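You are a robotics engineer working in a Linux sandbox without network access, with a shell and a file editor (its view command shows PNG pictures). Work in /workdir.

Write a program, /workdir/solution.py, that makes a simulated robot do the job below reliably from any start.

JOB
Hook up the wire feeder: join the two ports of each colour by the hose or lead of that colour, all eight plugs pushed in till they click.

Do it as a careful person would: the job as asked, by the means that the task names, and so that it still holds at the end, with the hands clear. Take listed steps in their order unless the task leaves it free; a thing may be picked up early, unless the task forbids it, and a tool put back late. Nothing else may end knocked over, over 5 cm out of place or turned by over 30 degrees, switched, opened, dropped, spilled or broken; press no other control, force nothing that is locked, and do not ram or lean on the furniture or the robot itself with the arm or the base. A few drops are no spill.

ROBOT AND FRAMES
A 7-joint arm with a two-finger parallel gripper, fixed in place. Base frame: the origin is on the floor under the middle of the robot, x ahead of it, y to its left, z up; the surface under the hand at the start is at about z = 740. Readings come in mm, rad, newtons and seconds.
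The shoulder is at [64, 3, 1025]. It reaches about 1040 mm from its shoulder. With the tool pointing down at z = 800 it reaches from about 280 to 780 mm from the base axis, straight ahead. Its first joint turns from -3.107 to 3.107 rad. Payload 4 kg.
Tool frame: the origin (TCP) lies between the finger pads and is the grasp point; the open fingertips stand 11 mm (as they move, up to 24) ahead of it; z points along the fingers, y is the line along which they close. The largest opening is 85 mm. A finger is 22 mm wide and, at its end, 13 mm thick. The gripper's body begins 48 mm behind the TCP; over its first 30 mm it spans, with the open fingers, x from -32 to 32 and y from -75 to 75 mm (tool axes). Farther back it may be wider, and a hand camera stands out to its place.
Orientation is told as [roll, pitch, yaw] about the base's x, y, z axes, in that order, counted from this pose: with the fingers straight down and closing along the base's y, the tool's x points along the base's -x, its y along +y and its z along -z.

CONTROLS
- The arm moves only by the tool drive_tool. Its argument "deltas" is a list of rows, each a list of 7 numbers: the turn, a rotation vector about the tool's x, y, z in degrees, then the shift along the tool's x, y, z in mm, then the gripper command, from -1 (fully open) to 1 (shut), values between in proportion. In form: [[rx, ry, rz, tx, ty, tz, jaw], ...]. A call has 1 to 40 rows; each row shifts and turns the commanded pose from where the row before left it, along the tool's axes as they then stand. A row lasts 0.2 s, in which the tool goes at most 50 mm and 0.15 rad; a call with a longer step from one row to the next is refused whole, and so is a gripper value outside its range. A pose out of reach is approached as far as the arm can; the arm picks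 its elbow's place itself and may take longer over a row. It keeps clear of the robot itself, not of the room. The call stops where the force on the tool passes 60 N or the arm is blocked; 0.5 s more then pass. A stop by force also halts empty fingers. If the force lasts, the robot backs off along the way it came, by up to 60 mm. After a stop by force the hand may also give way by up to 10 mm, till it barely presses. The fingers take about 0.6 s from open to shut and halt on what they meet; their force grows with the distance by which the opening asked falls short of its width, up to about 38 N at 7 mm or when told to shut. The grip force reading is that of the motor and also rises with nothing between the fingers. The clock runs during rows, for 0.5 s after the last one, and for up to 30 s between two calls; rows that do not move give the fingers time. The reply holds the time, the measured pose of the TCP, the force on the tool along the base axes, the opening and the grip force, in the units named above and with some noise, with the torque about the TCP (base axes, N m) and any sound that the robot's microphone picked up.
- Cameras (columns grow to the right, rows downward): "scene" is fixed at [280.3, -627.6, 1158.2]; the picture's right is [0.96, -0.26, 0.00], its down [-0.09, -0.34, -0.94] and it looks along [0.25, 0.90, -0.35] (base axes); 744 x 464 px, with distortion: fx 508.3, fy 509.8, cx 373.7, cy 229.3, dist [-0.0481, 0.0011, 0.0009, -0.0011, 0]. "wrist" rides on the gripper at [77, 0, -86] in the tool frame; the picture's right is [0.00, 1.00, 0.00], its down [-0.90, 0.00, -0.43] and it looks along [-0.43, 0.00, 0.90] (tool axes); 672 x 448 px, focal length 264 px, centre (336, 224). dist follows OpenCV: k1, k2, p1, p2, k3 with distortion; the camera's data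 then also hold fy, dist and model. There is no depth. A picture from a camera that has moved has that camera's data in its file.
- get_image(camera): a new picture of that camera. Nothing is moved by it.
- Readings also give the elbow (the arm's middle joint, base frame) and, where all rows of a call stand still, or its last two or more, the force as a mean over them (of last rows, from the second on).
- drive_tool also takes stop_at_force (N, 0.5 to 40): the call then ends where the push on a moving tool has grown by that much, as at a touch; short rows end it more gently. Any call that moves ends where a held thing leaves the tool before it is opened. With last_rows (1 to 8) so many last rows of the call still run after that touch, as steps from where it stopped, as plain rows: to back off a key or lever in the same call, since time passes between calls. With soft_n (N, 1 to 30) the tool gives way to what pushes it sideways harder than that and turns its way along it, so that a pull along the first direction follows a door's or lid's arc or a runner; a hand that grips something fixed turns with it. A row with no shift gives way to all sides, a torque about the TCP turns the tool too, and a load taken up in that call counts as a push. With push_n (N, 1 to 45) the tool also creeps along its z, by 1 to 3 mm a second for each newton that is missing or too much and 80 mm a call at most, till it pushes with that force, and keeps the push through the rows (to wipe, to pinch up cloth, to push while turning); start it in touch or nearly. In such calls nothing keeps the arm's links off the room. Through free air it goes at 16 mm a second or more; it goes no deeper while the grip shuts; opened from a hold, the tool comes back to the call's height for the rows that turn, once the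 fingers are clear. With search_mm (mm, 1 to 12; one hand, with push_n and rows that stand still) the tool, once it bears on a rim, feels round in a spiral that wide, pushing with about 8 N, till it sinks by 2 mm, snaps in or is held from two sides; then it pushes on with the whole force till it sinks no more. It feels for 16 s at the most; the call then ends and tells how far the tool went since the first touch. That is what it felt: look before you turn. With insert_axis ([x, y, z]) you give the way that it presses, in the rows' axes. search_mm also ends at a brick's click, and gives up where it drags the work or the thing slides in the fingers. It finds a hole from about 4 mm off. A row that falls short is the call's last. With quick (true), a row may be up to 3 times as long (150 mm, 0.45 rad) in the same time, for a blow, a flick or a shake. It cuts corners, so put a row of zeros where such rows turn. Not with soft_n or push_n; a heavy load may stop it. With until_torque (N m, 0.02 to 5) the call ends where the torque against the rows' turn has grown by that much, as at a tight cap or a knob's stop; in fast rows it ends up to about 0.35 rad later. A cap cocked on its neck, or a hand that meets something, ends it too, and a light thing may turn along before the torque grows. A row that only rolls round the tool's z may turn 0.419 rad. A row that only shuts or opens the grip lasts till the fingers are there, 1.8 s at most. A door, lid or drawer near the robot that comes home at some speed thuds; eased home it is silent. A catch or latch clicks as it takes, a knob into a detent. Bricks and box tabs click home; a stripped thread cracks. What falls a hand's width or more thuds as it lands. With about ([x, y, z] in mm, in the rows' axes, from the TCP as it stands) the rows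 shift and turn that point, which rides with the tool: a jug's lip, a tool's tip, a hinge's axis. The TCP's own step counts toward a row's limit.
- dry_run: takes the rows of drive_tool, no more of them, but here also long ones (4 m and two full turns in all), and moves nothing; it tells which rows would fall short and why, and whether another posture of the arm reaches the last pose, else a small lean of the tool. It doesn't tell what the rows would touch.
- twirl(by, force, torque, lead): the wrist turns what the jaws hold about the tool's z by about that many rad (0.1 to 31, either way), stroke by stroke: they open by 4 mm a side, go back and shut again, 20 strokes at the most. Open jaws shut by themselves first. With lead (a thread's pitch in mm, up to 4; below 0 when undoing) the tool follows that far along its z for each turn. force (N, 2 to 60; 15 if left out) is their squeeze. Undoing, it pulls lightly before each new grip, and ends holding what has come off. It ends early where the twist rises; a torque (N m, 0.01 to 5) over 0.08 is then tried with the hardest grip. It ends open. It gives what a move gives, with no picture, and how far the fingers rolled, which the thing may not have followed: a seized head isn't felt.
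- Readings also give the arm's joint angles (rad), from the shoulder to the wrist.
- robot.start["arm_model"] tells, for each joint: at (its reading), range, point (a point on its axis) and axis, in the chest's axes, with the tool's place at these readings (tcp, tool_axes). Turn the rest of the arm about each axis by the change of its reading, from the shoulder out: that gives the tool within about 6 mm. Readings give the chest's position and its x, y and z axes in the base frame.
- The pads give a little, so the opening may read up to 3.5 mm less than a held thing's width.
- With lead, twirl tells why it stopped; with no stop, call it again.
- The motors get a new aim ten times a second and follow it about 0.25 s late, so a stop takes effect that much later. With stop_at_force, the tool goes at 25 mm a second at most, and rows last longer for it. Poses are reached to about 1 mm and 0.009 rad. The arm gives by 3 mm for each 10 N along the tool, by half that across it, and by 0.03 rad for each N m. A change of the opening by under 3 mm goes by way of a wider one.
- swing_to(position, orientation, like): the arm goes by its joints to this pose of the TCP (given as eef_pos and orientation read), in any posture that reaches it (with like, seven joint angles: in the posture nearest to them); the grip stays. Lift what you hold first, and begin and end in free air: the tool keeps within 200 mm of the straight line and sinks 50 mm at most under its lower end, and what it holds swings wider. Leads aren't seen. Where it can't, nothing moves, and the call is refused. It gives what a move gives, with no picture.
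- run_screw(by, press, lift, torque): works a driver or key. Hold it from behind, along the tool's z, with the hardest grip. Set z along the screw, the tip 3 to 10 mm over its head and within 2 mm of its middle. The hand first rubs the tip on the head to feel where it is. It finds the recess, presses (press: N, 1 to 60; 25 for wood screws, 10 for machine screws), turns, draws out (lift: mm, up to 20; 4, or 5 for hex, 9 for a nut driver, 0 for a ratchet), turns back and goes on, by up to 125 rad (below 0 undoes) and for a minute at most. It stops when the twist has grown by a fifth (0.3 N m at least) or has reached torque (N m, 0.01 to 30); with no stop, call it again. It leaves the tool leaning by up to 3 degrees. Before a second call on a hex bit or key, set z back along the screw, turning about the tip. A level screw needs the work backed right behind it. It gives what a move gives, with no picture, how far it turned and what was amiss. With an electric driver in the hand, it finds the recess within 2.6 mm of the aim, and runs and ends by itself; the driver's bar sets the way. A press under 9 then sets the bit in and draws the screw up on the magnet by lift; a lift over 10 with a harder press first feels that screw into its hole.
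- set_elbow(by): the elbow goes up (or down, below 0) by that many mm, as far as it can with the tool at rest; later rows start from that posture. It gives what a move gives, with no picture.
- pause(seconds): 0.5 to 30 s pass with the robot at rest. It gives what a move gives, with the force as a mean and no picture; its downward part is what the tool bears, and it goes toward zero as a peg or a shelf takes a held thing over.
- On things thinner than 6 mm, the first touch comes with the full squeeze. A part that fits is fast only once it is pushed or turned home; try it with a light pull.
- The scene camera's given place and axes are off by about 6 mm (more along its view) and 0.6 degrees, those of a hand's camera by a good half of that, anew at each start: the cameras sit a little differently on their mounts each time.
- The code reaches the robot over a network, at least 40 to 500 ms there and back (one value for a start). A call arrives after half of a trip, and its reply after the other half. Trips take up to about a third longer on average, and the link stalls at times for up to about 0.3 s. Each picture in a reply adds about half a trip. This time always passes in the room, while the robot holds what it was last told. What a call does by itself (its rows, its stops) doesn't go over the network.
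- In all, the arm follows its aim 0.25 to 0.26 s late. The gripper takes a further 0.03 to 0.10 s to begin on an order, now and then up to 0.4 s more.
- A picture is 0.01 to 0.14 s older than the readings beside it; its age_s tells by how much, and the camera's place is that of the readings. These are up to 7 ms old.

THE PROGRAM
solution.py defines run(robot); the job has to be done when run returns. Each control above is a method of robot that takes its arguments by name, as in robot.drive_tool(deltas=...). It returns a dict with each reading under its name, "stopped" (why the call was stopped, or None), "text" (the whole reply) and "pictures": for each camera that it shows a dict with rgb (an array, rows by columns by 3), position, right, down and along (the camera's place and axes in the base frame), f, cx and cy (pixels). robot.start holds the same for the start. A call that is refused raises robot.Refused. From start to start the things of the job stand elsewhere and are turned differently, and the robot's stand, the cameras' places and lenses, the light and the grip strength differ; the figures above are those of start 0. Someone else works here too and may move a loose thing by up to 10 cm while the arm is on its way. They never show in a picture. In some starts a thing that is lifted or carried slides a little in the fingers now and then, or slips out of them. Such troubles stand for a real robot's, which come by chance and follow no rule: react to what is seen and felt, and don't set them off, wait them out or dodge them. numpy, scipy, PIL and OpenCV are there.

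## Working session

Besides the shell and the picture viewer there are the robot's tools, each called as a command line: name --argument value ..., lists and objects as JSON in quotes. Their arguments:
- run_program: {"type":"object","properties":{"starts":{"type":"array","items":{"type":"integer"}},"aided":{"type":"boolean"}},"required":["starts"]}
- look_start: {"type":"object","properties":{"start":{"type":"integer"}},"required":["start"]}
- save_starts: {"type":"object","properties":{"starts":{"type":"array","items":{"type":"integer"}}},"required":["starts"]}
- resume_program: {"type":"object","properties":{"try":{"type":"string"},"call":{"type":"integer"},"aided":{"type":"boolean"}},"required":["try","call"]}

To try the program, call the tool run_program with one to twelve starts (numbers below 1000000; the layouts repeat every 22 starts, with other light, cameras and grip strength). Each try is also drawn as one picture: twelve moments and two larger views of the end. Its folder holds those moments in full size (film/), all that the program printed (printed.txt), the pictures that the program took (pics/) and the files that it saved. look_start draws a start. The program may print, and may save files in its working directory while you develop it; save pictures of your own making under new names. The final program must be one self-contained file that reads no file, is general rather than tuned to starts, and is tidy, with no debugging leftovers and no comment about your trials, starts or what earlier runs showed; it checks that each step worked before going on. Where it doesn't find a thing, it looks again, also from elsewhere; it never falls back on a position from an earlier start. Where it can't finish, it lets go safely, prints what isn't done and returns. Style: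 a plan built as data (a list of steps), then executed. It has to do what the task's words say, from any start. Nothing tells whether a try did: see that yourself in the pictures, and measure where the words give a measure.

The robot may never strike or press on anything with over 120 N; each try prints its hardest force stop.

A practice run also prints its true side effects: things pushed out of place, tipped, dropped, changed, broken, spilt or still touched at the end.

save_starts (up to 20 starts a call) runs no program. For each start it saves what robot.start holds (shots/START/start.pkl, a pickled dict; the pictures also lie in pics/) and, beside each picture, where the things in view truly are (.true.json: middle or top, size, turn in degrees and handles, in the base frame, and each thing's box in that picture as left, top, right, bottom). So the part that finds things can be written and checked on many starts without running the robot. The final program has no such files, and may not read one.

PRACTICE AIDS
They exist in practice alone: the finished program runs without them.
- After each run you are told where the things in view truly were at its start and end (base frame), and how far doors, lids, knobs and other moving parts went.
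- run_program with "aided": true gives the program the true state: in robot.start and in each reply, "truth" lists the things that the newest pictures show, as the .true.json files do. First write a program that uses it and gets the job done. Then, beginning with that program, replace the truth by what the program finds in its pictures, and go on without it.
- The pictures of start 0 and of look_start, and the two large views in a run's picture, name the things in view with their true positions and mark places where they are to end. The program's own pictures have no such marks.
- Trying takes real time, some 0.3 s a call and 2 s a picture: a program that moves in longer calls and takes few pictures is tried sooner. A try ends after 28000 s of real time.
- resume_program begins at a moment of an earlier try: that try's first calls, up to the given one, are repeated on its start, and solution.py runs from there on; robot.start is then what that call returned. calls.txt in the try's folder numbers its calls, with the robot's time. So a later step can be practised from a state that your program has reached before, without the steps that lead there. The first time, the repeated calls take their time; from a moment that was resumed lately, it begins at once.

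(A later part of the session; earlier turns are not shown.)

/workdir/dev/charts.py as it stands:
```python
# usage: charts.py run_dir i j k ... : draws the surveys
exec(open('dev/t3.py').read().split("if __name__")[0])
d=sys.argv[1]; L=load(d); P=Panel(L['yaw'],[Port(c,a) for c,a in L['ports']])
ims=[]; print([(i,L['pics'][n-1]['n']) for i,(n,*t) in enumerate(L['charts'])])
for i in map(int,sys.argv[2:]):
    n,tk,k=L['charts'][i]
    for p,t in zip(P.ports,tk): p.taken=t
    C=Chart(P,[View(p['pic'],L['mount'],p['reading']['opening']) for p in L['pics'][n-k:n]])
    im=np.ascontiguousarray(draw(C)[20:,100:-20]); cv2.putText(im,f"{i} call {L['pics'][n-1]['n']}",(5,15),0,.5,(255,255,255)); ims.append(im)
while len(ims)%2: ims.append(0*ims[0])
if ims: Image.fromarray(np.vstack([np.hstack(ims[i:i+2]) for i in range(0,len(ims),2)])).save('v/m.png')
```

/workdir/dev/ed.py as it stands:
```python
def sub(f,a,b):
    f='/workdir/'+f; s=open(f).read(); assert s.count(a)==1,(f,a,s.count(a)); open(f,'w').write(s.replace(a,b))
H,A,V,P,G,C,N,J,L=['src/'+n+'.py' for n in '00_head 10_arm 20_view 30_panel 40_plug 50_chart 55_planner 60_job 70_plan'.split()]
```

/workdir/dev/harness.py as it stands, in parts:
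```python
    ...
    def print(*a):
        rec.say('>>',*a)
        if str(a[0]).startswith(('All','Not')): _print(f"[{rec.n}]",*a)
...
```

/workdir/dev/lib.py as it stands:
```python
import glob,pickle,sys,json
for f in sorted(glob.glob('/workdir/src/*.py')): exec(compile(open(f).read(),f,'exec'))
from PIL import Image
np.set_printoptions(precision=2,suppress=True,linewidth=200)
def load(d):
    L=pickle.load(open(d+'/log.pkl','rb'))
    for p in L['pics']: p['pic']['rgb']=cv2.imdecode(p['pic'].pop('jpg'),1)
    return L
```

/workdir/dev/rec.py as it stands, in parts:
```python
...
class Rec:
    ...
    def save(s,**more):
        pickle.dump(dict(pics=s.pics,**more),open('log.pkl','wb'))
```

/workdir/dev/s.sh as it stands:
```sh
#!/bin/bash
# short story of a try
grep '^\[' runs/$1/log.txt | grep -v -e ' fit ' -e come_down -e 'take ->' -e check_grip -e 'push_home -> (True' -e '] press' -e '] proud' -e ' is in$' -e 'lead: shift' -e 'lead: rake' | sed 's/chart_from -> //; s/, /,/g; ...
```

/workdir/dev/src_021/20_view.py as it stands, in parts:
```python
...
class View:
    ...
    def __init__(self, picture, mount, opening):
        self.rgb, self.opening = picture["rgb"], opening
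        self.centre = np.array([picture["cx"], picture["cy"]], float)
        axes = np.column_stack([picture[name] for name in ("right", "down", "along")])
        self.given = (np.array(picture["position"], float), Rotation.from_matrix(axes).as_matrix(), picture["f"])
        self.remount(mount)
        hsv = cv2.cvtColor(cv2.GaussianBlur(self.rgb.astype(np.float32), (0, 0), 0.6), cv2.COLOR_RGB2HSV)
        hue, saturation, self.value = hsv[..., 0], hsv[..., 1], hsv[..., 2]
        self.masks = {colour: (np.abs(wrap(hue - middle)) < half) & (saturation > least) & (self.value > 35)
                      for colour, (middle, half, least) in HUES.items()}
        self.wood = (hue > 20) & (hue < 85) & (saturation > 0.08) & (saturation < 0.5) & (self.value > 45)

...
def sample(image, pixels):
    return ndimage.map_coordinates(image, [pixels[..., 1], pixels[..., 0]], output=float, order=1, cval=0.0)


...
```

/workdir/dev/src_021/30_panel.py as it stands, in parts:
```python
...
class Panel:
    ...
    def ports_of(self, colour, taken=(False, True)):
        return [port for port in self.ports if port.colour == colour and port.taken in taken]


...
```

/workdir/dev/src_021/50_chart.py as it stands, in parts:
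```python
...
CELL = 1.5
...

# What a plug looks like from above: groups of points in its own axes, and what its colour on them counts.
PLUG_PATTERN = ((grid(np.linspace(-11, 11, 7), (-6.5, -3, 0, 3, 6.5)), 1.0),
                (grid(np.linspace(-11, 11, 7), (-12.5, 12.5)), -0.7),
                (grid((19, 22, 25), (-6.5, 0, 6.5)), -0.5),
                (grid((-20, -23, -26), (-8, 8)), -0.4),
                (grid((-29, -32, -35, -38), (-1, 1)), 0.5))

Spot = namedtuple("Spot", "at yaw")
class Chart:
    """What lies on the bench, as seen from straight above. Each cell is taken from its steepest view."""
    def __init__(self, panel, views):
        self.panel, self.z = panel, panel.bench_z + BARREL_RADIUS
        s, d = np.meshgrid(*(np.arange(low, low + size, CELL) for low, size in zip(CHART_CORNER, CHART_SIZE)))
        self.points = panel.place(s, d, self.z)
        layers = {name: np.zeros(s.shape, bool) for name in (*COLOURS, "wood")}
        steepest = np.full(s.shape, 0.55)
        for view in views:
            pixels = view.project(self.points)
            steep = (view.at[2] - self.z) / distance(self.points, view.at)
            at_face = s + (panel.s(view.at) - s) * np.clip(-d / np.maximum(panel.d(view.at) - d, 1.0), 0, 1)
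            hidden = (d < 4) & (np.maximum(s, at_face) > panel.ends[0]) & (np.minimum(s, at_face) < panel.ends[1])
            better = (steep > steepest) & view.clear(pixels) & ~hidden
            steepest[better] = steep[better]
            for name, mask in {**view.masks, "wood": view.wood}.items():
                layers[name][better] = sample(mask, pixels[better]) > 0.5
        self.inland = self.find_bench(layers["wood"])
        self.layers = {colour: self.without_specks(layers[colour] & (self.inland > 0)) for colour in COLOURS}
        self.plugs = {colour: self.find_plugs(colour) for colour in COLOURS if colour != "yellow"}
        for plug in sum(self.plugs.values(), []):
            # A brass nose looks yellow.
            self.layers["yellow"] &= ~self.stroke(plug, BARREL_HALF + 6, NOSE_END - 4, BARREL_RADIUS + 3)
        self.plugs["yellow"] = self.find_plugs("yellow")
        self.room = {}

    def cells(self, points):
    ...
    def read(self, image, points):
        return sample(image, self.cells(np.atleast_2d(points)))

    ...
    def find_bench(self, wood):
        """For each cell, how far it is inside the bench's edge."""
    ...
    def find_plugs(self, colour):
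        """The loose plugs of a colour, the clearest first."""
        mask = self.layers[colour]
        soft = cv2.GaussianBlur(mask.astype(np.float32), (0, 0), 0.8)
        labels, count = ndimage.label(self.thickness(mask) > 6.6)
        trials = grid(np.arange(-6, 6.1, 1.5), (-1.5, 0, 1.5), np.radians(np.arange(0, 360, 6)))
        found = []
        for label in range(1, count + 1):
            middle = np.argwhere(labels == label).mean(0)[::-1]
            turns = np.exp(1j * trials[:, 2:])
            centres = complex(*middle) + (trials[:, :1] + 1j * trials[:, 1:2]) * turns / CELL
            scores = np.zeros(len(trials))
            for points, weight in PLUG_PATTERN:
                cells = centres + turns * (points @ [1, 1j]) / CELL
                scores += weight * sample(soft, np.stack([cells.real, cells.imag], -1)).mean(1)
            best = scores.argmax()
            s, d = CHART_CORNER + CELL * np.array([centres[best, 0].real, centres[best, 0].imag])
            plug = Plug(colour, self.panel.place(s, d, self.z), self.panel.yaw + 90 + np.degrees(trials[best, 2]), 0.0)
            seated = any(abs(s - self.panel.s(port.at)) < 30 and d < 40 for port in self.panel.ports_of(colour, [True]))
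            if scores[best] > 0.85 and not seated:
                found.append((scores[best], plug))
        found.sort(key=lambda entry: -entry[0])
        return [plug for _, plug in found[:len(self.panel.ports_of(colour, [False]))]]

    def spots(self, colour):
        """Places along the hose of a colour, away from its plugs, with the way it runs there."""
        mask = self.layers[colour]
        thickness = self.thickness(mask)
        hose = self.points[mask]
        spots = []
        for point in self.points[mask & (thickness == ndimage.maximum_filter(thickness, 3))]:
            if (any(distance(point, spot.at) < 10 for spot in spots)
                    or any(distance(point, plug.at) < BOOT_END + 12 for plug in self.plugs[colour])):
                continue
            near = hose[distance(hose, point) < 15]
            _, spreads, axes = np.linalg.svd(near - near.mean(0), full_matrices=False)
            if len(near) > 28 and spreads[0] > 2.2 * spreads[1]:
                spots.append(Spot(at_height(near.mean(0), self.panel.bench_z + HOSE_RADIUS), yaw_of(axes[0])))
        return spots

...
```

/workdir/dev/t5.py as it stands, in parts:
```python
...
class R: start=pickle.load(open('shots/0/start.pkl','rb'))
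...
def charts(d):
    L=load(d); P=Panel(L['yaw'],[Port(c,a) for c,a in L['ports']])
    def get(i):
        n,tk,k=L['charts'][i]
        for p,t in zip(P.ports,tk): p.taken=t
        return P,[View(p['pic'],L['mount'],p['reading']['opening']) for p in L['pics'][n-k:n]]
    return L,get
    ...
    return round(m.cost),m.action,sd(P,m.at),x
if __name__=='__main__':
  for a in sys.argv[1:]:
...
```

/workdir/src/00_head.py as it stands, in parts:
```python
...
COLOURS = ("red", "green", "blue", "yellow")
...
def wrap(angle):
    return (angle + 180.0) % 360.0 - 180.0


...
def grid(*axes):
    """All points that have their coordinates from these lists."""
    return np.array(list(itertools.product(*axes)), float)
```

```bash
cd /workdir; for s in 11 13 21 18; do echo "== $s"; awk '$1>=32 && $1<=46 || /^\[(3[2-9]|4[0-6]) /' runs/022_start$s/log.txt | cut -c1-150 | sed 's/stop_at_force/g/; s/q6=.*q7=[-0-9.]*//; s/np.float64//' | grep -v 'drive 2 ' | head -22; done
```

```text
== 11
   32 picture 13 wrist
[32 68s] fit 2 (105, 47, 748.2) 0.1 1.0 err None
[32 68s] measure -> ((105, 47, 749.0), 0, 'tilt', 12.0, 'w', 58.0, 'roll', 8.0, 'perch', False)
   35 73.6 drive 6 g=4 p[586.8, 311.0, 774.6] o[8.1, -11.7, -106.7] F[0.1, 0.0, -0.4] w58.3  
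   36 76.2 drive 11 g=2.5 p[586.3, 311.8, 765.8] o[8.0, -11.7, -106.6] F[0.1, -0.1, 1.0] w58.3  stopped in row 9: the fo
[36 76s] come_down -> -1.2
   38 78.8 drive 1  p[586.0, 313.2, 769.7] o[8.5, -12.3, -106.8] F[-0.1, 0.5, 0.2] w22.5  
   39 80.3 drive 11 g=2.5 p[586.2, 313.3, 768.4] o[8.5, -12.3, -106.8] F[-0.2, -0.6, 0.6] w22.5  stopped in row 4: the 
   40 81.5 drive 1  p[586.2, 313.4, 768.4] o[8.5, -12.3, -106.8] F[0.6, 0.4, 1.2] w18.7  
[40 82s] hold -> (array([-0.8,  0. , 20.3]), (-12.5))
   41 90.3 drive 40 g=8.0 p[574.2, 288.9, 824.6] o[0.3, -12.4, -26.2] F[-0.1, 0.0, -0.2] w18.7  
   42 94.3 drive 16 g=8.0 p[591.5, 285.5, 798.0] o[0.2, -12.5, 0.1] F[-0.1, 0.5, 0.0] w18.7  
   43 picture 14 wrist
[43 94s] fit 1 (88, 65, 776.5) -20.4 0.44 err None
[43 94s] fit 1 (88, 62, 777.3) -2.3 0.44 err None
[43 94s] fit 1 (88, 62, 777.1) -2.0 0.44 err None
[43 94s] fit 1 (88, 64, 778.2) 6.3 0.4 err None
[43 94s] fit 1 (87, 51, 778.7) -24.7 0.14 err None
[43 94s] fit 1 (88, 47, 778.8) 5.7 0.16 err None
[43 94s] fit 1 (88, 47, 778.7) 6.3 0.16 err None
[43 94s] >> connect: the red plug does not sit well in the fingers
   44 97.9 drive 7 g=8.0 p[561.4, 285.6, 798.6] o[0.3, -12.5, 0.1] F[-0.6, 0.3, -0.9] w18.7  
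== 13
   32 picture 13 wrist
[32 77s] fit 2 (102, 50, 749.5) -0.5 1.0 err None
[32 77s] measure -> ((102, 50, 749.5), 0, 'tilt', 12.0, 'w', 58.0, 'roll', 8.0, 'perch', False)
   37 85.3 drive 6 g=4 p[582.7, 301.5, 776.3] o[8.5, -12.1, -85.0] F[0.0, -1.0, 0.2] w58.2  
   38 88.1 drive 11 g=2.5 p[582.0, 301.9, 766.5] o[8.5, -12.1, -85.0] F[0.0, 0.0, 0.3] w58.2  stopped in row 9: the forc
[38 88s] come_down -> -1.0
   40 91.0 drive 1  p[581.6, 303.4, 770.2] o[8.0, -11.9, -85.0] F[-0.2, -0.6, 0.0] w21.9  
   41 92.8 drive 11 g=2.5 p[581.7, 303.5, 768.0] o[7.9, -11.9, -85.0] F[-0.4, 0.8, -0.2] w22.5  stopped in row 4: the f
   42 94.2 drive 1  p[581.8, 303.5, 768.1] o[8.0, -11.9, -85.0] F[-0.1, 0.1, 0.4] w18.5  
[42 94s] hold -> (array([-1.3,  0. , 19.5]), (-12.0))
   43 103.1 drive 40 g=8.0 p[579.1, 287.8, 824.3] o[-0.1, -12.1, -6.2] F[-0.6, 0.3, 0.1] w18.6  
   44 105.9 drive 9 g=8.0 p[591.4, 285.6, 800.1] o[-0.2, -12.2, 0.0] F[0.6, 0.8, 0.2] w18.6  
   45 picture 14 wrist
[45 106s] fit 1 (88, 64, 776.6) -30.4 0.4 err None
[45 106s] fit 1 (87, 64, 780.2) -0.0 0.44 err None
[45 106s] fit 1 (87, 64, 780.3) 0.0 0.42 err None
[45 106s] fit 1 (87, 66, 780.5) 5.5 0.42 err None
[45 106s] fit 1 (87, 57, 781.3) -32.4 0.19 err None
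[45 106s] fit 1 (87, 51, 782.1) 8.8 0.19 err None
[45 106s] fit 1 (87, 56, 785.0) 23.9 0.19 err None
[45 106s] >> connect: the red plug does not sit well in the fingers
   46 110.0 drive 7 g=8.0 p[562.7, 284.2, 802.0] o[-0.2, -12.2, 0.0] F[0.1, -0.3, -0.4] w18.6  
== 21
   32 picture 13 wrist
[32 68s] fit 2 (374, -19, 748.6) -1.6 1.0 err None
[32 68s] measure -> ((374, -19, 749.0), 0, 'tilt', 12.0, 'w', 58.0, 'roll', -8.0, 'perch', False)
   34 72.3 drive 6 g=4 p[266.5, 583.7, 776.7] o[-8.1, -11.8, 122.0] F[-0.7, 0.0, 0.3] w58.5  
   35 75.2 drive 12 g=2.5 p[266.4, 582.9, 765.9] o[-8.1, -11.8, 121.9] F[0.1, -0.1, 0.1] w58.5  stopped in row 11: the f
[35 75s] come_down -> -1.1
   37 77.5 drive 1  p[266.3, 581.5, 770.0] o[-8.1, -11.9, 122.0] F[0.6, -0.2, -0.7] w22.6  
   38 79.0 drive 11 g=2.5 p[266.5, 581.7, 768.2] o[-8.1, -11.9, 121.9] F[-0.7, -0.1, 1.0] w22.6  stopped in row 4: the f
   39 80.2 drive 1  p[266.8, 581.5, 768.3] o[-8.1, -11.8, 121.9] F[0.3, 0.6, 0.4] w18.4  
[39 80s] hold -> (array([-1.3,  0. , 20.2]), (-11.9))
   40 88.9 drive 40 g=8.0 p[272.5, 461.4, 823.3] o[-0.2, -11.8, 116.2] F[0.1, -1.2, -1.5] w18.4  
   41 97.7 drive 40 g=8.0 p[361.6, 381.0, 826.2] o[0.0, -12.4, 68.5] F[-1.0, -0.6, -0.9] w18.4  
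   42 101.5 drive 15 g=8.0 p[372.0, 393.6, 799.5] o[0.1, -12.0, 45.2] F[-0.2, 0.5, -0.4] w18.4  
   43 picture 14 wrist
[43 102s] fit 1 (166, 55, 779.5) 5.4 0.12 err None
[43 102s] fit 1 (167, 56, 777.9) -11.8 0.35 err None
[43 102s] fit 1 (166, 57, 778.3) -7.4 0.33 err None
[43 102s] fit 1 (167, 57, 778.1) -9.0 0.33 err None
[43 102s] fit 1 (167, 46, 780.7) -15.6 0.12 err None
[43 102s] fit 1 (167, 55, 782.6) 22.9 0.16 err None
[43 102s] fit 1 (167, 55, 782.7) 23.1 0.16 err None
[43 102s] >> connect: the red plug does not sit well in the fingers
== 18
   32 picture 13 wrist
[32 65s] fit 2 (403, -13, 748.8) -0.6 0.99 err None
[32 65s] measure -> ((403, -13, 749.6), 0, 'tilt', 30.0, 'w', 58.0, 'roll', -8.0, 'perch', False)
   37 71.6 drive 6 g=4 p[643.9, 595.8, 778.5] o[-9.5, -29.7, 81.7] F[0.2, 0.9, -0.8] w58.3  
   38 74.3 drive 12 g=2.5 p[643.4, 595.6, 766.9] o[-8.9, -29.5, 81.5] F[0.2, -0.3, 0.2] w58.3  stopped in row 10: the for
[38 74s] come_down -> -1.7
   40 76.3 drive 1  p[641.8, 593.5, 770.9] o[-8.9, -29.5, 81.5] F[-0.8, -1.4, 1.1] w22.3  
   41 77.7 drive 11 g=2.5 p[641.8, 593.3, 768.6] o[-8.9, -29.5, 81.5] F[0.0, 0.2, -0.2] w22.3  stopped in row 4: the for
   42 78.7 drive 1  p[641.8, 593.2, 768.6] o[-8.9, -29.5, 81.5] F[-0.2, 0.4, 0.4] w18.3  
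[42 79s] hold -> (array([-2.6,  0. , 23.6]), (-29.8))
   43 81.3 drive 10 g=8.0 p[642.9, 593.5, 769.1] o[0.0, -30.2, 77.0] F[0.7, -0.3, 0.7] w18.3  
   44 82.3 drive 1  p[643.0, 593.5, 769.1] o[0.0, -30.2, 77.0] F[0.2, 0.3, -0.4] w22.0  
   45 83.9 drive 11 g=2.5 p[643.0, 593.9, 766.1] o[0.0, -30.2, 76.9] F[0.2, -0.9, -0.5] w22.0  stopped in row 5: the forc
   46 84.9 drive 1  p[642.7, 592.5, 766.4] o[0.0, -30.2, 76.9] F[0.0, -0.1, 1.2] w17.8  
[46 85s] hold -> (array([-4.9,  0. , 21.8]), (-30.2))
```

```bash
cd /workdir; dev/s.sh 022_start18 12;  python3 - <<'E'
exec(open('dev/lib.py').read())
ims=[]
for s,i in((11,14),(13,14),(21,14),(18,14),(16,14),(12,14)):
    L=load(f'runs/022_start{s}'); im=L['pics'][i]['pic']['rgb'][150:370,226:446]; ims.append(cv2.resize(im,None,fx=2.2,fy=2.2,interpolation=cv2.INTER_CUBIC))
im=np.vstack([np.hstack(ims[:3]),np.hstack(ims[3:])]); Image.fromarray(im).save('v/m.png')
E
```

```text
[28 55s] r[(99,53,-96),(409,-14,78)] g[(-360,63,-84),(-49,80,90)] b[(462,131,90),(88,119,-84)] y[(-391,233,-102),(-28,151,78)]
[28 55s] plug_in ('red',(409,-14,749),'->',(166,0,780))
[32 65s] measure -> ((403,-13,749),0,'tilt',30.0,'w',58.0,'roll',-8.0,'perch',False)
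[42 79s] hold -> (array([-2.6, 0. ,23.6]),np.float64(-29))
[46 85s] hold -> (array([-4.9, 0. ,21.8]),np.float64(-30))
[59 126s] push_home -> (False,(164,53,777))
[68 149s] push_home -> (False,(166,54,781))
[77 170s] push_home -> (False,(166,53,780))
[77 170s] >> connect: the red plug does not go in
[90 188s] r[(219,115,54),(-49,92,-48)] g[(-75,107,96),(-385,67,-84)] b[(463,132,90),(90,120,-84)] y[(-28,152,78),(-391,233,-102)]
[90 188s] plug_in ('red',(219,115,749),'->',(166,0,780))
[94 195s] measure -> ((218,115,751),-5,'tilt',12.0,'w',28.0,'roll',0.0,'perch',False)
```

View /workdir/v/m.png

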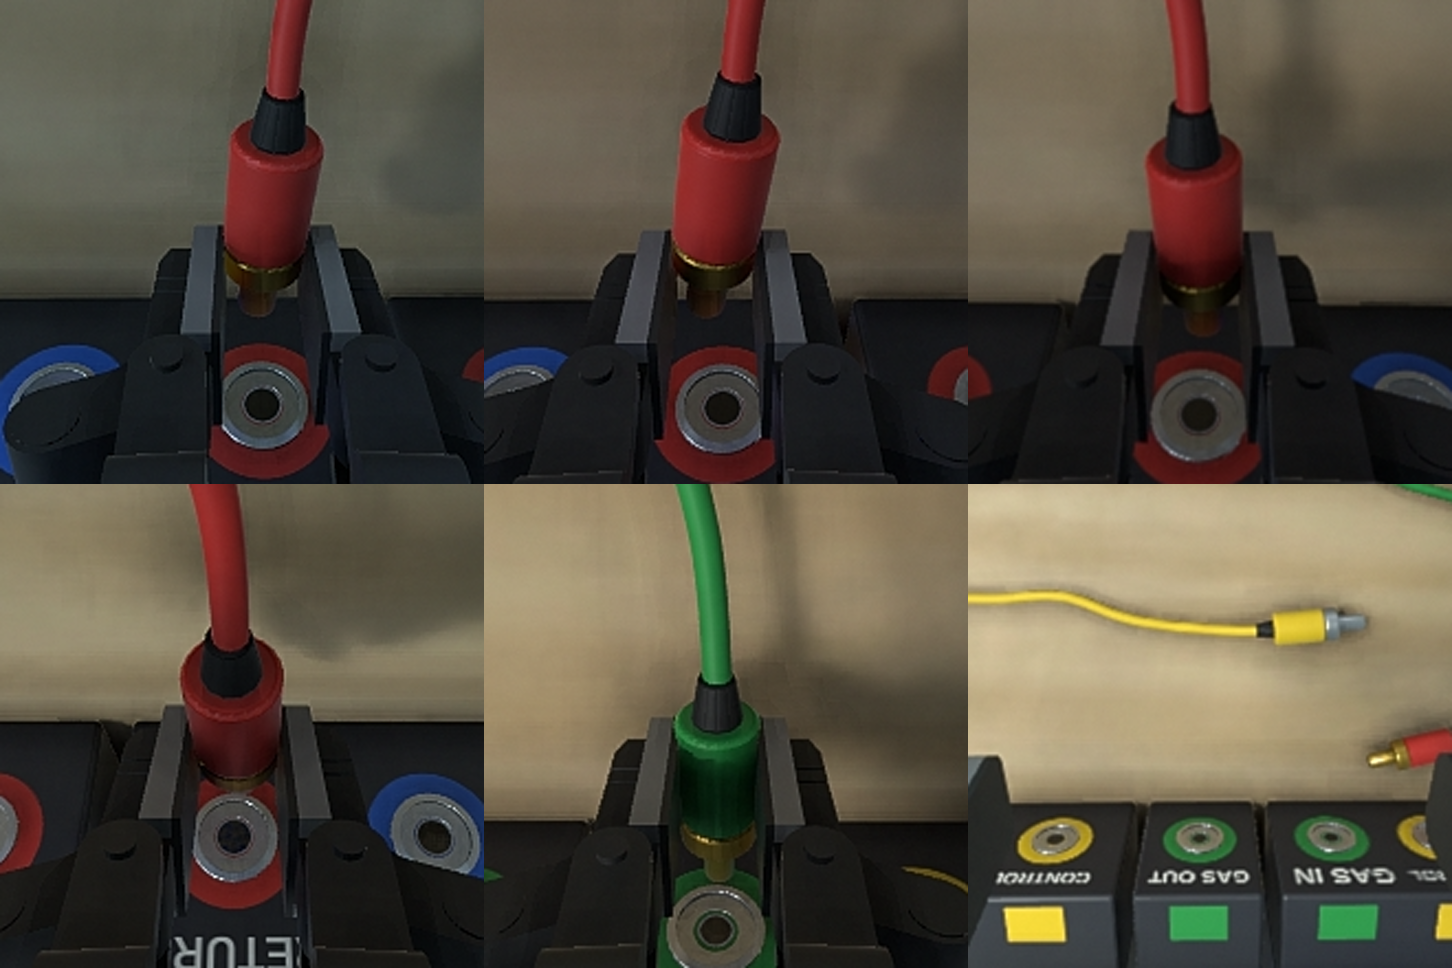

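```bash
cd /workdir; dev/s.sh 022_start12 48; awk '$1>=49 && $1<=60 || /^\[(49|5[0-9]) /' runs/022_start18/log.txt | cut -c1-260 | sed 's/stop_at_force/g/; s/q6=.*q7=[-0-9.]*//; s/np.float64//' | head -30; dev/s.sh 022_start11 30 18
```

```text
[28 58s] r[(-27,39,-78),(283,87,96)] g[(45,166,78),(-259,225,-102)] b[(140,29,-96)] y[(-104,113,90),(-477,83,-84)]
[28 58s] rake ((237,34,743),(237,20,766))
[46 90s] r[(281,100,96),(-26,39,-72)] g[(45,165,78),(-259,225,-102)] b[(131,13,-84)] y[(-103,113,96)]
[46 90s] shift ('blue',(284,53,765),99,22.0,'->',(153,159,765),99)
[67 136s] r[(-43,39,-72),(258,122,102)] g[(45,166,78),(-259,225,-102)] b[(32,59,-54),(370,109,78)] y[(-476,82,-84),(-104,113,90)]
[67 136s] plug_in ('red',(-43,39,748),'->',(88,0,779))
[71 144s] measure -> ((-44,39,748),0,'tilt',30.0,'w',58.0,'roll',8.0,'perch',False)
[80 158s] hold -> (array([-1.6, 0. ,24.3]),np.float64(-30))
[84 165s] hold -> (array([-3. , 0. ,22.2]),np.float64(-29))
[103 206s] r[(312,179,96)] g[(46,165,78),(-260,225,-102)] b[(16,48,-66),(356,214,114)] y[(-105,113,90)]
[103 206s] plug_in ('red',(312,179,748),'->',(166,0,779))
[107 214s] measure -> ((311,179,748),0,'tilt',12.0,'w',28.0,'roll',0.0,'perch',True)
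[113 223s] hold -> (array([ 1.4, 0. ,22.7]),np.float64(-12))
[117 231s] hold -> (array([ 1.2, 0. ,23. ]),np.float64(-12))
[125 257s] grip_in_port (166,25,779)
[127 260s] hold -> (array([-1.3, 0. ,17.4]),np.float64(-12))
[139 277s] g[(36,172,78),(-269,225,-96)] b[(328,249,120),(20,38,-48)] y[(-477,83,-84),(-104,113,90)]
[139 277s] plug_in ('green',(36,172,748),'->',(-86,0,779))
[143 284s] measure -> ((37,172,748),0,'tilt',12.0,'w',28.0,'roll',0.0,'perch',False)
[150 294s] hold -> (array([ 0.1, 0. ,17.6]),np.float64(-11))
[167 333s] g[] b[(328,250,120),(18,36,-48)] y[(-477,83,-84),(-104,113,90)]
[167 333s] shift ('green',(-135,275,765),23,22.0,'->',(-231,204,765),84)
[187 375s] g[(-276,223,-114)] b[(328,250,120),(21,36,-48)] y[(-477,82,-84),(-106,112,90)]
[187 375s] plug_in ('green',(-276,223,748),'->',(-159,0,779))
[191 383s] measure -> ((-279,223,748),0,'tilt',12.0,'w',28.0,'roll',0.0,'perch',False)
[196 392s] hold -> (array([-0.1, 0. ,17.5]),np.float64(-11))
[214 433s] b[(328,250,120),(20,36,-48)] y[(-477,82,-84),(-105,113,90)]
[214 433s] plug_in ('blue',(328,250,748),'->',(226,0,779))
[218 442s] measure -> ((326,249,748),0,'tilt',12.0,'w',28.0,'roll',0.0,'perch',False)
[225 453s] hold -> (array([ 0.4, 0. ,17.4]),np.float64(-12))
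[244 496s] b[(-47,65,-66)] y[(-104,113,90),(-477,83,-84)]
[244 496s] plug_in ('blue',(-47,65,748),'->',(30,0,779))
[248 503s] measure -> ((-48,65,748),0,'tilt',12.0,'w',28.0,'roll',0.0,'perch',False)
[253 511s] hold -> (array([ 0.3, 0. ,17.4]),np.float64(-11))
[271 547s] y[(-104,113,90)]
[271 547s] plug_in ('yellow',(-104,113,748),'->',(-28,0,779))
[275 555s] measure -> ((-104,113,748),0,'tilt',12.0,'w',28.0,'roll',0.0,'perch',False)
[279 562s] hold -> (array([-0.4, 0. ,17.5]),np.float64(-12))
[280 568s] >> connect: the arm was stopped on its way
[294 587s] y[(-408,94,-78),(-45,93,78)]
[294 587s] plug_in ('yellow',(-408,94,748),'->',(-239,0,779))
[298 595s] measure -> ((-408,94,748),0,'tilt',12.0,'w',28.0,'roll',0.0,'perch',False)
[302 602s] hold -> (array([-0. , 0. ,17.7]),np.float64(-12))
[321 643s] y[(43,139,90)]
[321 643s] plug_in ('yellow',(43,139,748),'->',(-28,0,779))
[325 650s] measure -> ((45,139,748),0,'tilt',12.0,'w',28.0,'roll',0.0,'perch',True)
[327 654s] >> connect: something is under the fingers beside the yellow plug
[337 668s] y[(41,142,90)]
   49 106.8 drive 20 g=8.0 p[581.6, 366.3, 796.4] o[0.0, -30.2, -0.1] F[-0.1, -0.1, 0.6] w17.8  
   50 picture 14 wrist
[50 107s] fit 1 (167, 62, 778.3) -9.0 0.51 err None
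[50 107s] fit 1 (167, 55, 779.8) -23.2 0.09 err None
[50 107s] fit 1 (167, 60, 777.8) -8.5 0.56 err None
[50 107s] fit 1 (168, 56, 780.0) 9.6 0.4 err None
[50 107s] fit 1 (167, 58, 778.9) -33.2 0.07 err None
[50 107s] fit 1 (167, 56, 780.6) 1.3 0.23 err None
[50 107s] fit 1 (167, 65, 780.2) -8.6 0.4 err None
[50 107s] check_grip -> (array([ 0.4,  0. , 21.2]), (-38.7))
   51 110.3 drive 4 g=8.0 p[596.2, 364.5, 797.7] o[-0.2, -36.1, 0.0] F[-0.9, -0.7, -0.2] w17.8  
   52 111.3 drive 2  p[596.9, 366.1, 797.8] o[-0.2, -36.1, 0.0] F[-0.6, 0.5, 0.1] w17.8  
   53 112.3 drive 2  p[596.0, 365.6, 797.6] o[-0.2, -36.1, 0.0] F[0.2, -0.3, -0.7] w17.8  
   54 116.3 drive 17 g=6 p[626.5, 364.7, 795.4] o[-0.2, -35.6, 0.1] F[-1.0, -2.0, -1.6] w17.8  
   55 118.3 drive 7 g=24 p[629.3, 364.7, 795.3] o[-0.3, -35.2, 0.2] F[-13.2, -5.2, 1.2] w17.8  
   56 119.3 drive 2  p[629.2, 364.5, 795.3] o[-0.1, -35.2, 0.3] F[-1.5, 1.5, -4.8] w17.8  
   57 120.4 drive 2  p[629.3, 364.6, 795.3] o[-0.2, -35.3, 0.2] F[-3.8, -0.3, -2.4] w17.8  
[57 120s] press -> (False, (-9.9))
   58 123.2 drive 11 g=9 p[622.8, 364.6, 795.2] o[-0.2, -35.5, 0.2] F[0.1, -0.1, -0.1] w17.8  
   59 125.8 drive 10 g=15 p[587.7, 363.3, 795.1] o[-0.2, -35.5, 0.2] F[-0.4, 0.6, -1.0] w17.8  
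[59 126s] push_home -> (False, (164, 53, 777.6))
   60 picture 15 wrist
[139 278s] measure -> ((-41,70,749),0,'tilt',5.0,'w',26.0,'roll',0.0,'perch',False)
[143 285s] hold -> (array([-0.1, 0. ,16.2]),np.float64(-4))
[150 307s] grip_in_port (-86,27,780)
[152 311s] >> connect: the fingers do not hold the green plug by its barrel
[162 324s] g[(-344,162,-102),(-60,43,54)] b[(309,170,60),(-41,253,-90)] y[(76,185,90),(-292,172,-84)]
[162 324s] plug_in ('green',(-60,43,749),'->',(-86,0,780))
[166 331s] measure -> ((-61,43,749),0,'tilt',30.0,'w',28.0,'roll',0.0,'perch',False)
[170 338s] hold -> (array([ 1. , 0. ,19.7]),np.float64(-29))
[173 349s] >> connect: the green plug is askew in the fingers
[186 370s] g[(-330,162,-90),(-31,93,66)] b[(308,171,60),(-42,253,-90)] y[(-294,179,-84),(76,185,90)]
[186 370s] plug_in ('green',(-31,93,749),'->',(-86,0,780))
[190 376s] measure -> ((-30,93,749),0,'tilt',12.0,'w',28.0,'roll',0.0,'perch',False)
[194 384s] hold -> (array([ 2.1, 0. ,16.9]),np.float64(-12))
```

```bash
cd /workdir; awk '$1>=140 && $1<=155 || /^\[(14[3-9]|15[0-4]) /' runs/022_start11/log.txt | cut -c1-200 | sed 's/stop_at_force/g/; s/q6=.*q7=[-0-9.]*//; s/np.float64//'; python3 dev/charts.py runs/022_start12 8 9 10 11;  cp v/m.png v/a.png; python3 - <<'E'
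exec(open('dev/lib.py').read())
L=load('runs/022_start13')
i=[k for k,p in enumerate(L['pics']) if p['n'] in(243,245)]
L2=load('runs/022_start11'); j=[k for k,p in enumerate(L2['pics']) if 144<p['n']<150]
im=np.hstack([cv2.resize(x['pic']['rgb'][60:380,176:496],None,fx=1.75,fy=1.75,interpolation=cv2.INTER_CUBIC) for x in [L['pics'][k] for k in i]+[L2['pics'][j[0]]]])
a=np.array(Image.open('v/a.png')); Image.fromarray(np.vstack([a,im])).save('v/m.png')
E
```

```text
   140 279.6 drive 2  p[577.6, 156.2, 797.2] o[-0.1, -5.4, 98.6] F[-0.6, 0.3, 0.0] w26.3  
   141 281.6 drive 6 g=4 p[577.2, 156.4, 774.5] o[0.3, -5.0, 98.5] F[0.1, -0.5, -1.0] w26.3  
   142 284.2 drive 12 g=2.5 p[576.4, 155.5, 764.7] o[0.2, -4.9, 98.5] F[-0.4, -0.5, 0.5] w26.3  stopped in row 9: the force on the tool changed by as much as was asked; t
   143 285.4 drive 1  p[576.5, 155.4, 765.1] o[0.2, -4.9, 98.5] F[-0.3, 0.2, 0.9] w18.0  
[143 285s] hold -> (array([-0.1,  0. , 16.2]), (-4.9))
   144 294.2 drive 40 g=8.0 p[579.6, 113.0, 821.3] o[0.0, -5.4, 21.0] F[-0.2, 0.0, -0.6] w18.0  
   145 297.7 drive 14 g=8.0 p[594.7, 113.3, 795.5] o[0.1, -5.1, -0.2] F[1.0, 0.7, -0.7] w18.0  
   146 picture 40 wrist
[146 298s] fit 1 (-85, 59, 776.2) -5.9 0.28 err None
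[146 298s] fit 1 (-85, 68, 778.5) -28.9 0.67 err None
[146 298s] fit 1 (-85, 60, 776.1) -8.4 0.42 err None
[146 298s] fit 1 (-85, 58, 776.3) -4.7 0.23 err None
[146 298s] fit 1 (-85, 55, 777.9) 7.4 0.23 err None
[146 298s] fit 1 (-86, 60, 779.1) -44.2 0.14 err None
[146 298s] fit 1 (-85, 58, 776.2) -7.7 0.33 err None
[146 298s] check_grip -> (array([13.1, -0. , 15.9]), (-34.0))
   147 301.9 drive 11 g=8.0 p[610.0, 112.4, 800.5] o[-0.1, -34.1, 0.3] F[-0.2, -0.2, 0.6] w18.0  
   148 303.0 drive 2  p[609.5, 112.7, 801.0] o[-0.2, -34.0, -0.2] F[0.1, 0.3, -0.5] w18.0  
   149 306.1 drive 16 g=6 p[626.5, 114.0, 799.5] o[-0.2, -34.0, -0.1] F[-0.5, -0.6, -0.5] w18.0  stopped in row 12: the force on the tool changed by as much as was asked
   150 307.3 drive 1  p[626.6, 113.8, 800.7] o[-0.2, -34.1, -0.1] F[0.3, 0.4, -0.5] w21.5  
[150 307s] grip_in_port (-86, 27, 780.0)
   151 309.9 drive 9 g=8.0 p[619.4, 112.5, 795.6] o[0.3, -11.7, 0.0] F[-0.3, 0.7, 0.5] w22.0  
   152 311.1 drive 1  p[619.7, 112.4, 795.4] o[0.3, -11.7, 0.1] F[0.8, -0.3, 0.0] w0.0  
[152 311s] >> connect: the fingers do not hold the green plug by its barrel
   153 312.4 drive 3  p[619.3, 111.6, 839.3] o[0.2, -11.7, 0.1] F[-0.2, 0.5, 0.5] w0.0  
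   154 314.0 drive 4  p[550.5, 112.4, 876.5] o[0.2, -11.8, 0.1] F[0.9, 0.6, 0.4] w0.0  
   155 316.6 drive 9  p[515.6, -140.3, 964.3] o[0.4, 8.0, 0.0] F[0.7, -0.2, 0.1] w85.5  
[(0, 28), (1, 46), (2, 67), (3, 103), (4, 139), (5, 167), (6, 187), (7, 214), (8, 244), (9, 271), (10, 294), (11, 321), (12, 337)]
```

View /workdir/v/m.png

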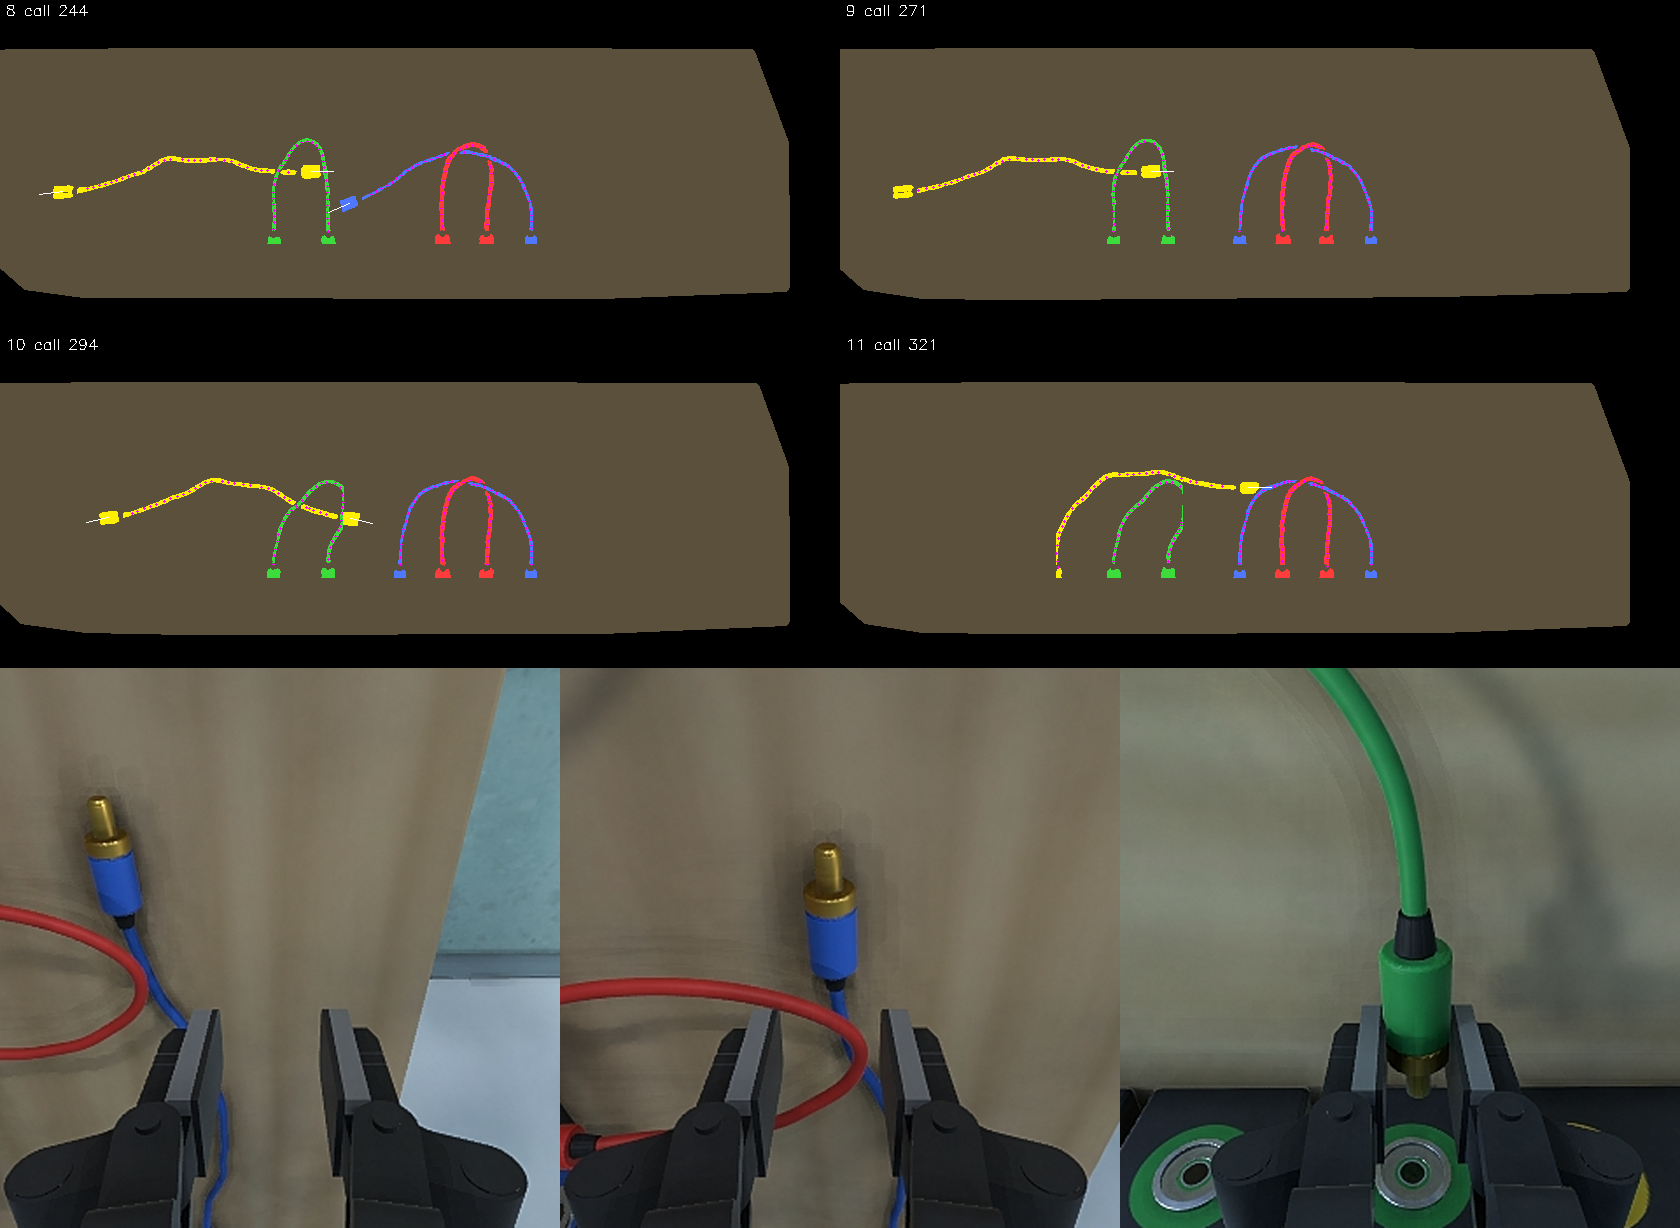

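```bash
cd /workdir; cp -r src dev/src_022; python3 - <<'E'
exec(open('dev/ed.py').read())
sub(V,'''        self.wood = (hue''','''        self.black = self.value < 0.45 * np.percentile(self.value, 65)
        self.wood = (hue''')
sub(C,'''# What a plug looks like from above: groups of points in its own axes, and what its colour on them counts.
PLUG_PATTERN = ((grid(np.linspace(-11, 11, 7), (-6.5, -3, 0, 3, 6.5)), 1.0),
                (grid(np.linspace(-11, 11, 7), (-12.5, 12.5)), -0.7),
                (grid((19, 22, 25), (-6.5, 0, 6.5)), -0.5),
                (grid((-20, -23, -26), (-8, 8)), -0.4),
                (grid((-29, -32, -35, -38), (-1, 1)), 0.5))
''','''# What a plug looks like from above: groups of points in its own axes, and what its colour and black on them count.
PLUG_PATTERN = ((grid(np.linspace(-11, 11, 7), (-6.5, -3, 0, 3, 6.5)), 1.0, 0.0),
                (grid(np.linspace(-11, 11, 7), (-12.5, 12.5)), -0.7, 0.0),
                (grid((19, 22, 25), (-6.5, 0, 6.5)), -0.5, 0.0),
                (grid((16, 18, 20), (-1.5, 1.5)), 0.0, -0.4),
                (grid((-16, -18, -20), (-1.5, 1.5)), 0.0, 0.4),
                (grid((-20, -23, -26), (-8, 8)), -0.4, 0.0),
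                (grid((-29, -32, -35, -38), (-1, 1)), 0.4, 0.0))
''')
sub(C,'for name in (*COLOURS, "wood")}','for name in (*COLOURS, "wood", "black")}')
sub(C,'{**view.masks, "wood": view.wood}','{**view.masks, "wood": view.wood, "black": view.black}')
sub(C,'self.inland = self.find_bench(layers["wood"])','self.inland, self.black = self.find_bench(layers["wood"]), layers["black"]')
sub(C,'''        mask = self.layers[colour]
        soft = cv2.GaussianBlur(mask.astype(np.float32), (0, 0), 0.8)
''','''        mask = self.layers[colour]
        coloured, black = (cv2.GaussianBlur(layer.astype(np.float32), (0, 0), 0.8) for layer in (mask, self.black))
''')
sub(C,'''            for points, weight in PLUG_PATTERN:
                cells = centres + turns * (points @ [1, 1j]) / CELL
                scores += weight * sample(soft, np.stack([cells.real, cells.imag], -1)).mean(1)
''','''            for points, in_colour, in_black in PLUG_PATTERN:
                cells = centres + turns * (points @ [1, 1j]) / CELL
                image = in_colour * coloured + in_black * black
                scores += sample(image, np.stack([cells.real, cells.imag], -1)).mean(1)
''')
sub(C,'''        self.room = {}
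''','''        self.loops, self.room = self.find_loops(), {}
''')
sub(C,'''    def spots(self, colour):''','''    def find_loops(self):
        """The cells within the loops of the leads that are in both their ports."""
        loops = np.zeros(self.inland.shape, np.uint8)
        for colour, mask in self.layers.items():
            if mask.any() and not self.panel.ports_of(colour, [False]):
                labels, _ = ndimage.label(mask)
                cells = np.argwhere(mask & (np.bincount(labels.ravel())[labels] * CELL ** 2 > 150))
                if len(cells):
                    cv2.fillConvexPoly(loops, cv2.convexHull(cells[:, ::-1].astype(np.int32)), 1)
        return loops

    def spots(self, colour):''')
E
cat > dev/t7.py <<'E'
# scores of plug candidates in logged charts
import sys
exec(open('dev/t5.py').read().split("if __name__")[0])
src=open('src/50_chart.py').read().replace("            if scores[best] >","            if not seated: LOG.append((colour,round(s),round(d),round(wrap(plug.yaw-self.panel.yaw)),round(scores[best],2),round(scores[np.cos(trials[:,2]-trials[best,2])<0].max(),2),bool(self.panel.ports_of(colour,[False]))))\n            if scores[best] >")
exec(src)
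d=sys.argv[1]; L,get=charts(d); out=[]
for i in range(len(L['charts'])):
    LOG=[]; P,V=get(i); C=Chart(P,V); out+=[(d[5:],i)+x for x in LOG if x[-1]]
pickle.dump(out,open('/tmp/t7_'+d[5:]+'.pkl','wb'))
E
nproc; ls -d runs/022_* runs/021_* | xargs -P 8 -n1 timeout 550 python3 dev/t7.py; python3 - <<'E'
import pickle,glob,numpy as np
R=sum((pickle.load(open(f,'rb')) for f in glob.glob('/tmp/t7_*.pkl')),[])
print(len(R),np.histogram([r[6] for r in R],np.arange(0,1.9,.1)))
for r in sorted(R,key=lambda r:r[6]):
    if .6<r[6]<1.15 or (r[6]>.8 and r[6]-r[7]<.35): print(*r[:-1])
E
```

```text
2
1469 (array([  0,   0,   0,   0,   0,   0,   0,   0,   0,   1,   5,   4,  23,
        36,  31,  90, 868, 411]), array([0. , 0.1, 0.2, 0.3, 0.4, 0.5, 0.6, 0.7, 0.8, 0.9, 1. , 1.1, 1.2,
       1.3, 1.4, 1.5, 1.6, 1.7, 1.8]))
021_start0 1 blue 123 130 -102 0.97 0.83
021_start3 2 yellow -95 144 90 1.04 0.56
021_start7 0 red 405 -18 78 1.04 0.6
021_start11 54 red 330 -11 -114 1.05 0.98
021_start0 1 blue 123 128 -96 1.07 0.83
021_start11 16 red 326 -13 12 1.08 0.99
021_start11 27 red 329 -14 -108 1.1 0.97
021_start11 24 red 327 -11 -114 1.12 0.95
021_start11 26 red 329 -11 -114 1.14 0.97
021_start11 27 red 329 -12 -114 1.2 0.97
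021_start11 25 red 330 -11 -114 1.21 0.97
021_start11 42 red 329 -11 -114 1.22 0.98
021_start11 14 red 329 -12 -114 1.24 0.97
021_start11 50 red 330 -11 -114 1.25 1.0
021_start11 4 red 328 -12 -114 1.26 0.99
021_start11 32 red 330 -12 -114 1.26 0.99
021_start11 58 red 329 -11 -114 1.26 1.01
021_start11 2 red 329 -12 -114 1.27 0.98
021_start3 7 yellow -49 194 108 1.27 1.01
021_start11 8 red 329 -11 -114 1.29 0.97
021_start11 19 red 329 -12 -114 1.29 0.95
021_start11 30 red 330 -12 -114 1.29 0.98
021_start11 36 red 330 -11 -114 1.29 1.02
021_start11 12 red 329 -13 -114 1.31 0.98
021_start11 56 red 330 -12 -114 1.31 0.97
021_start11 38 red 329 -12 -114 1.32 0.98
```

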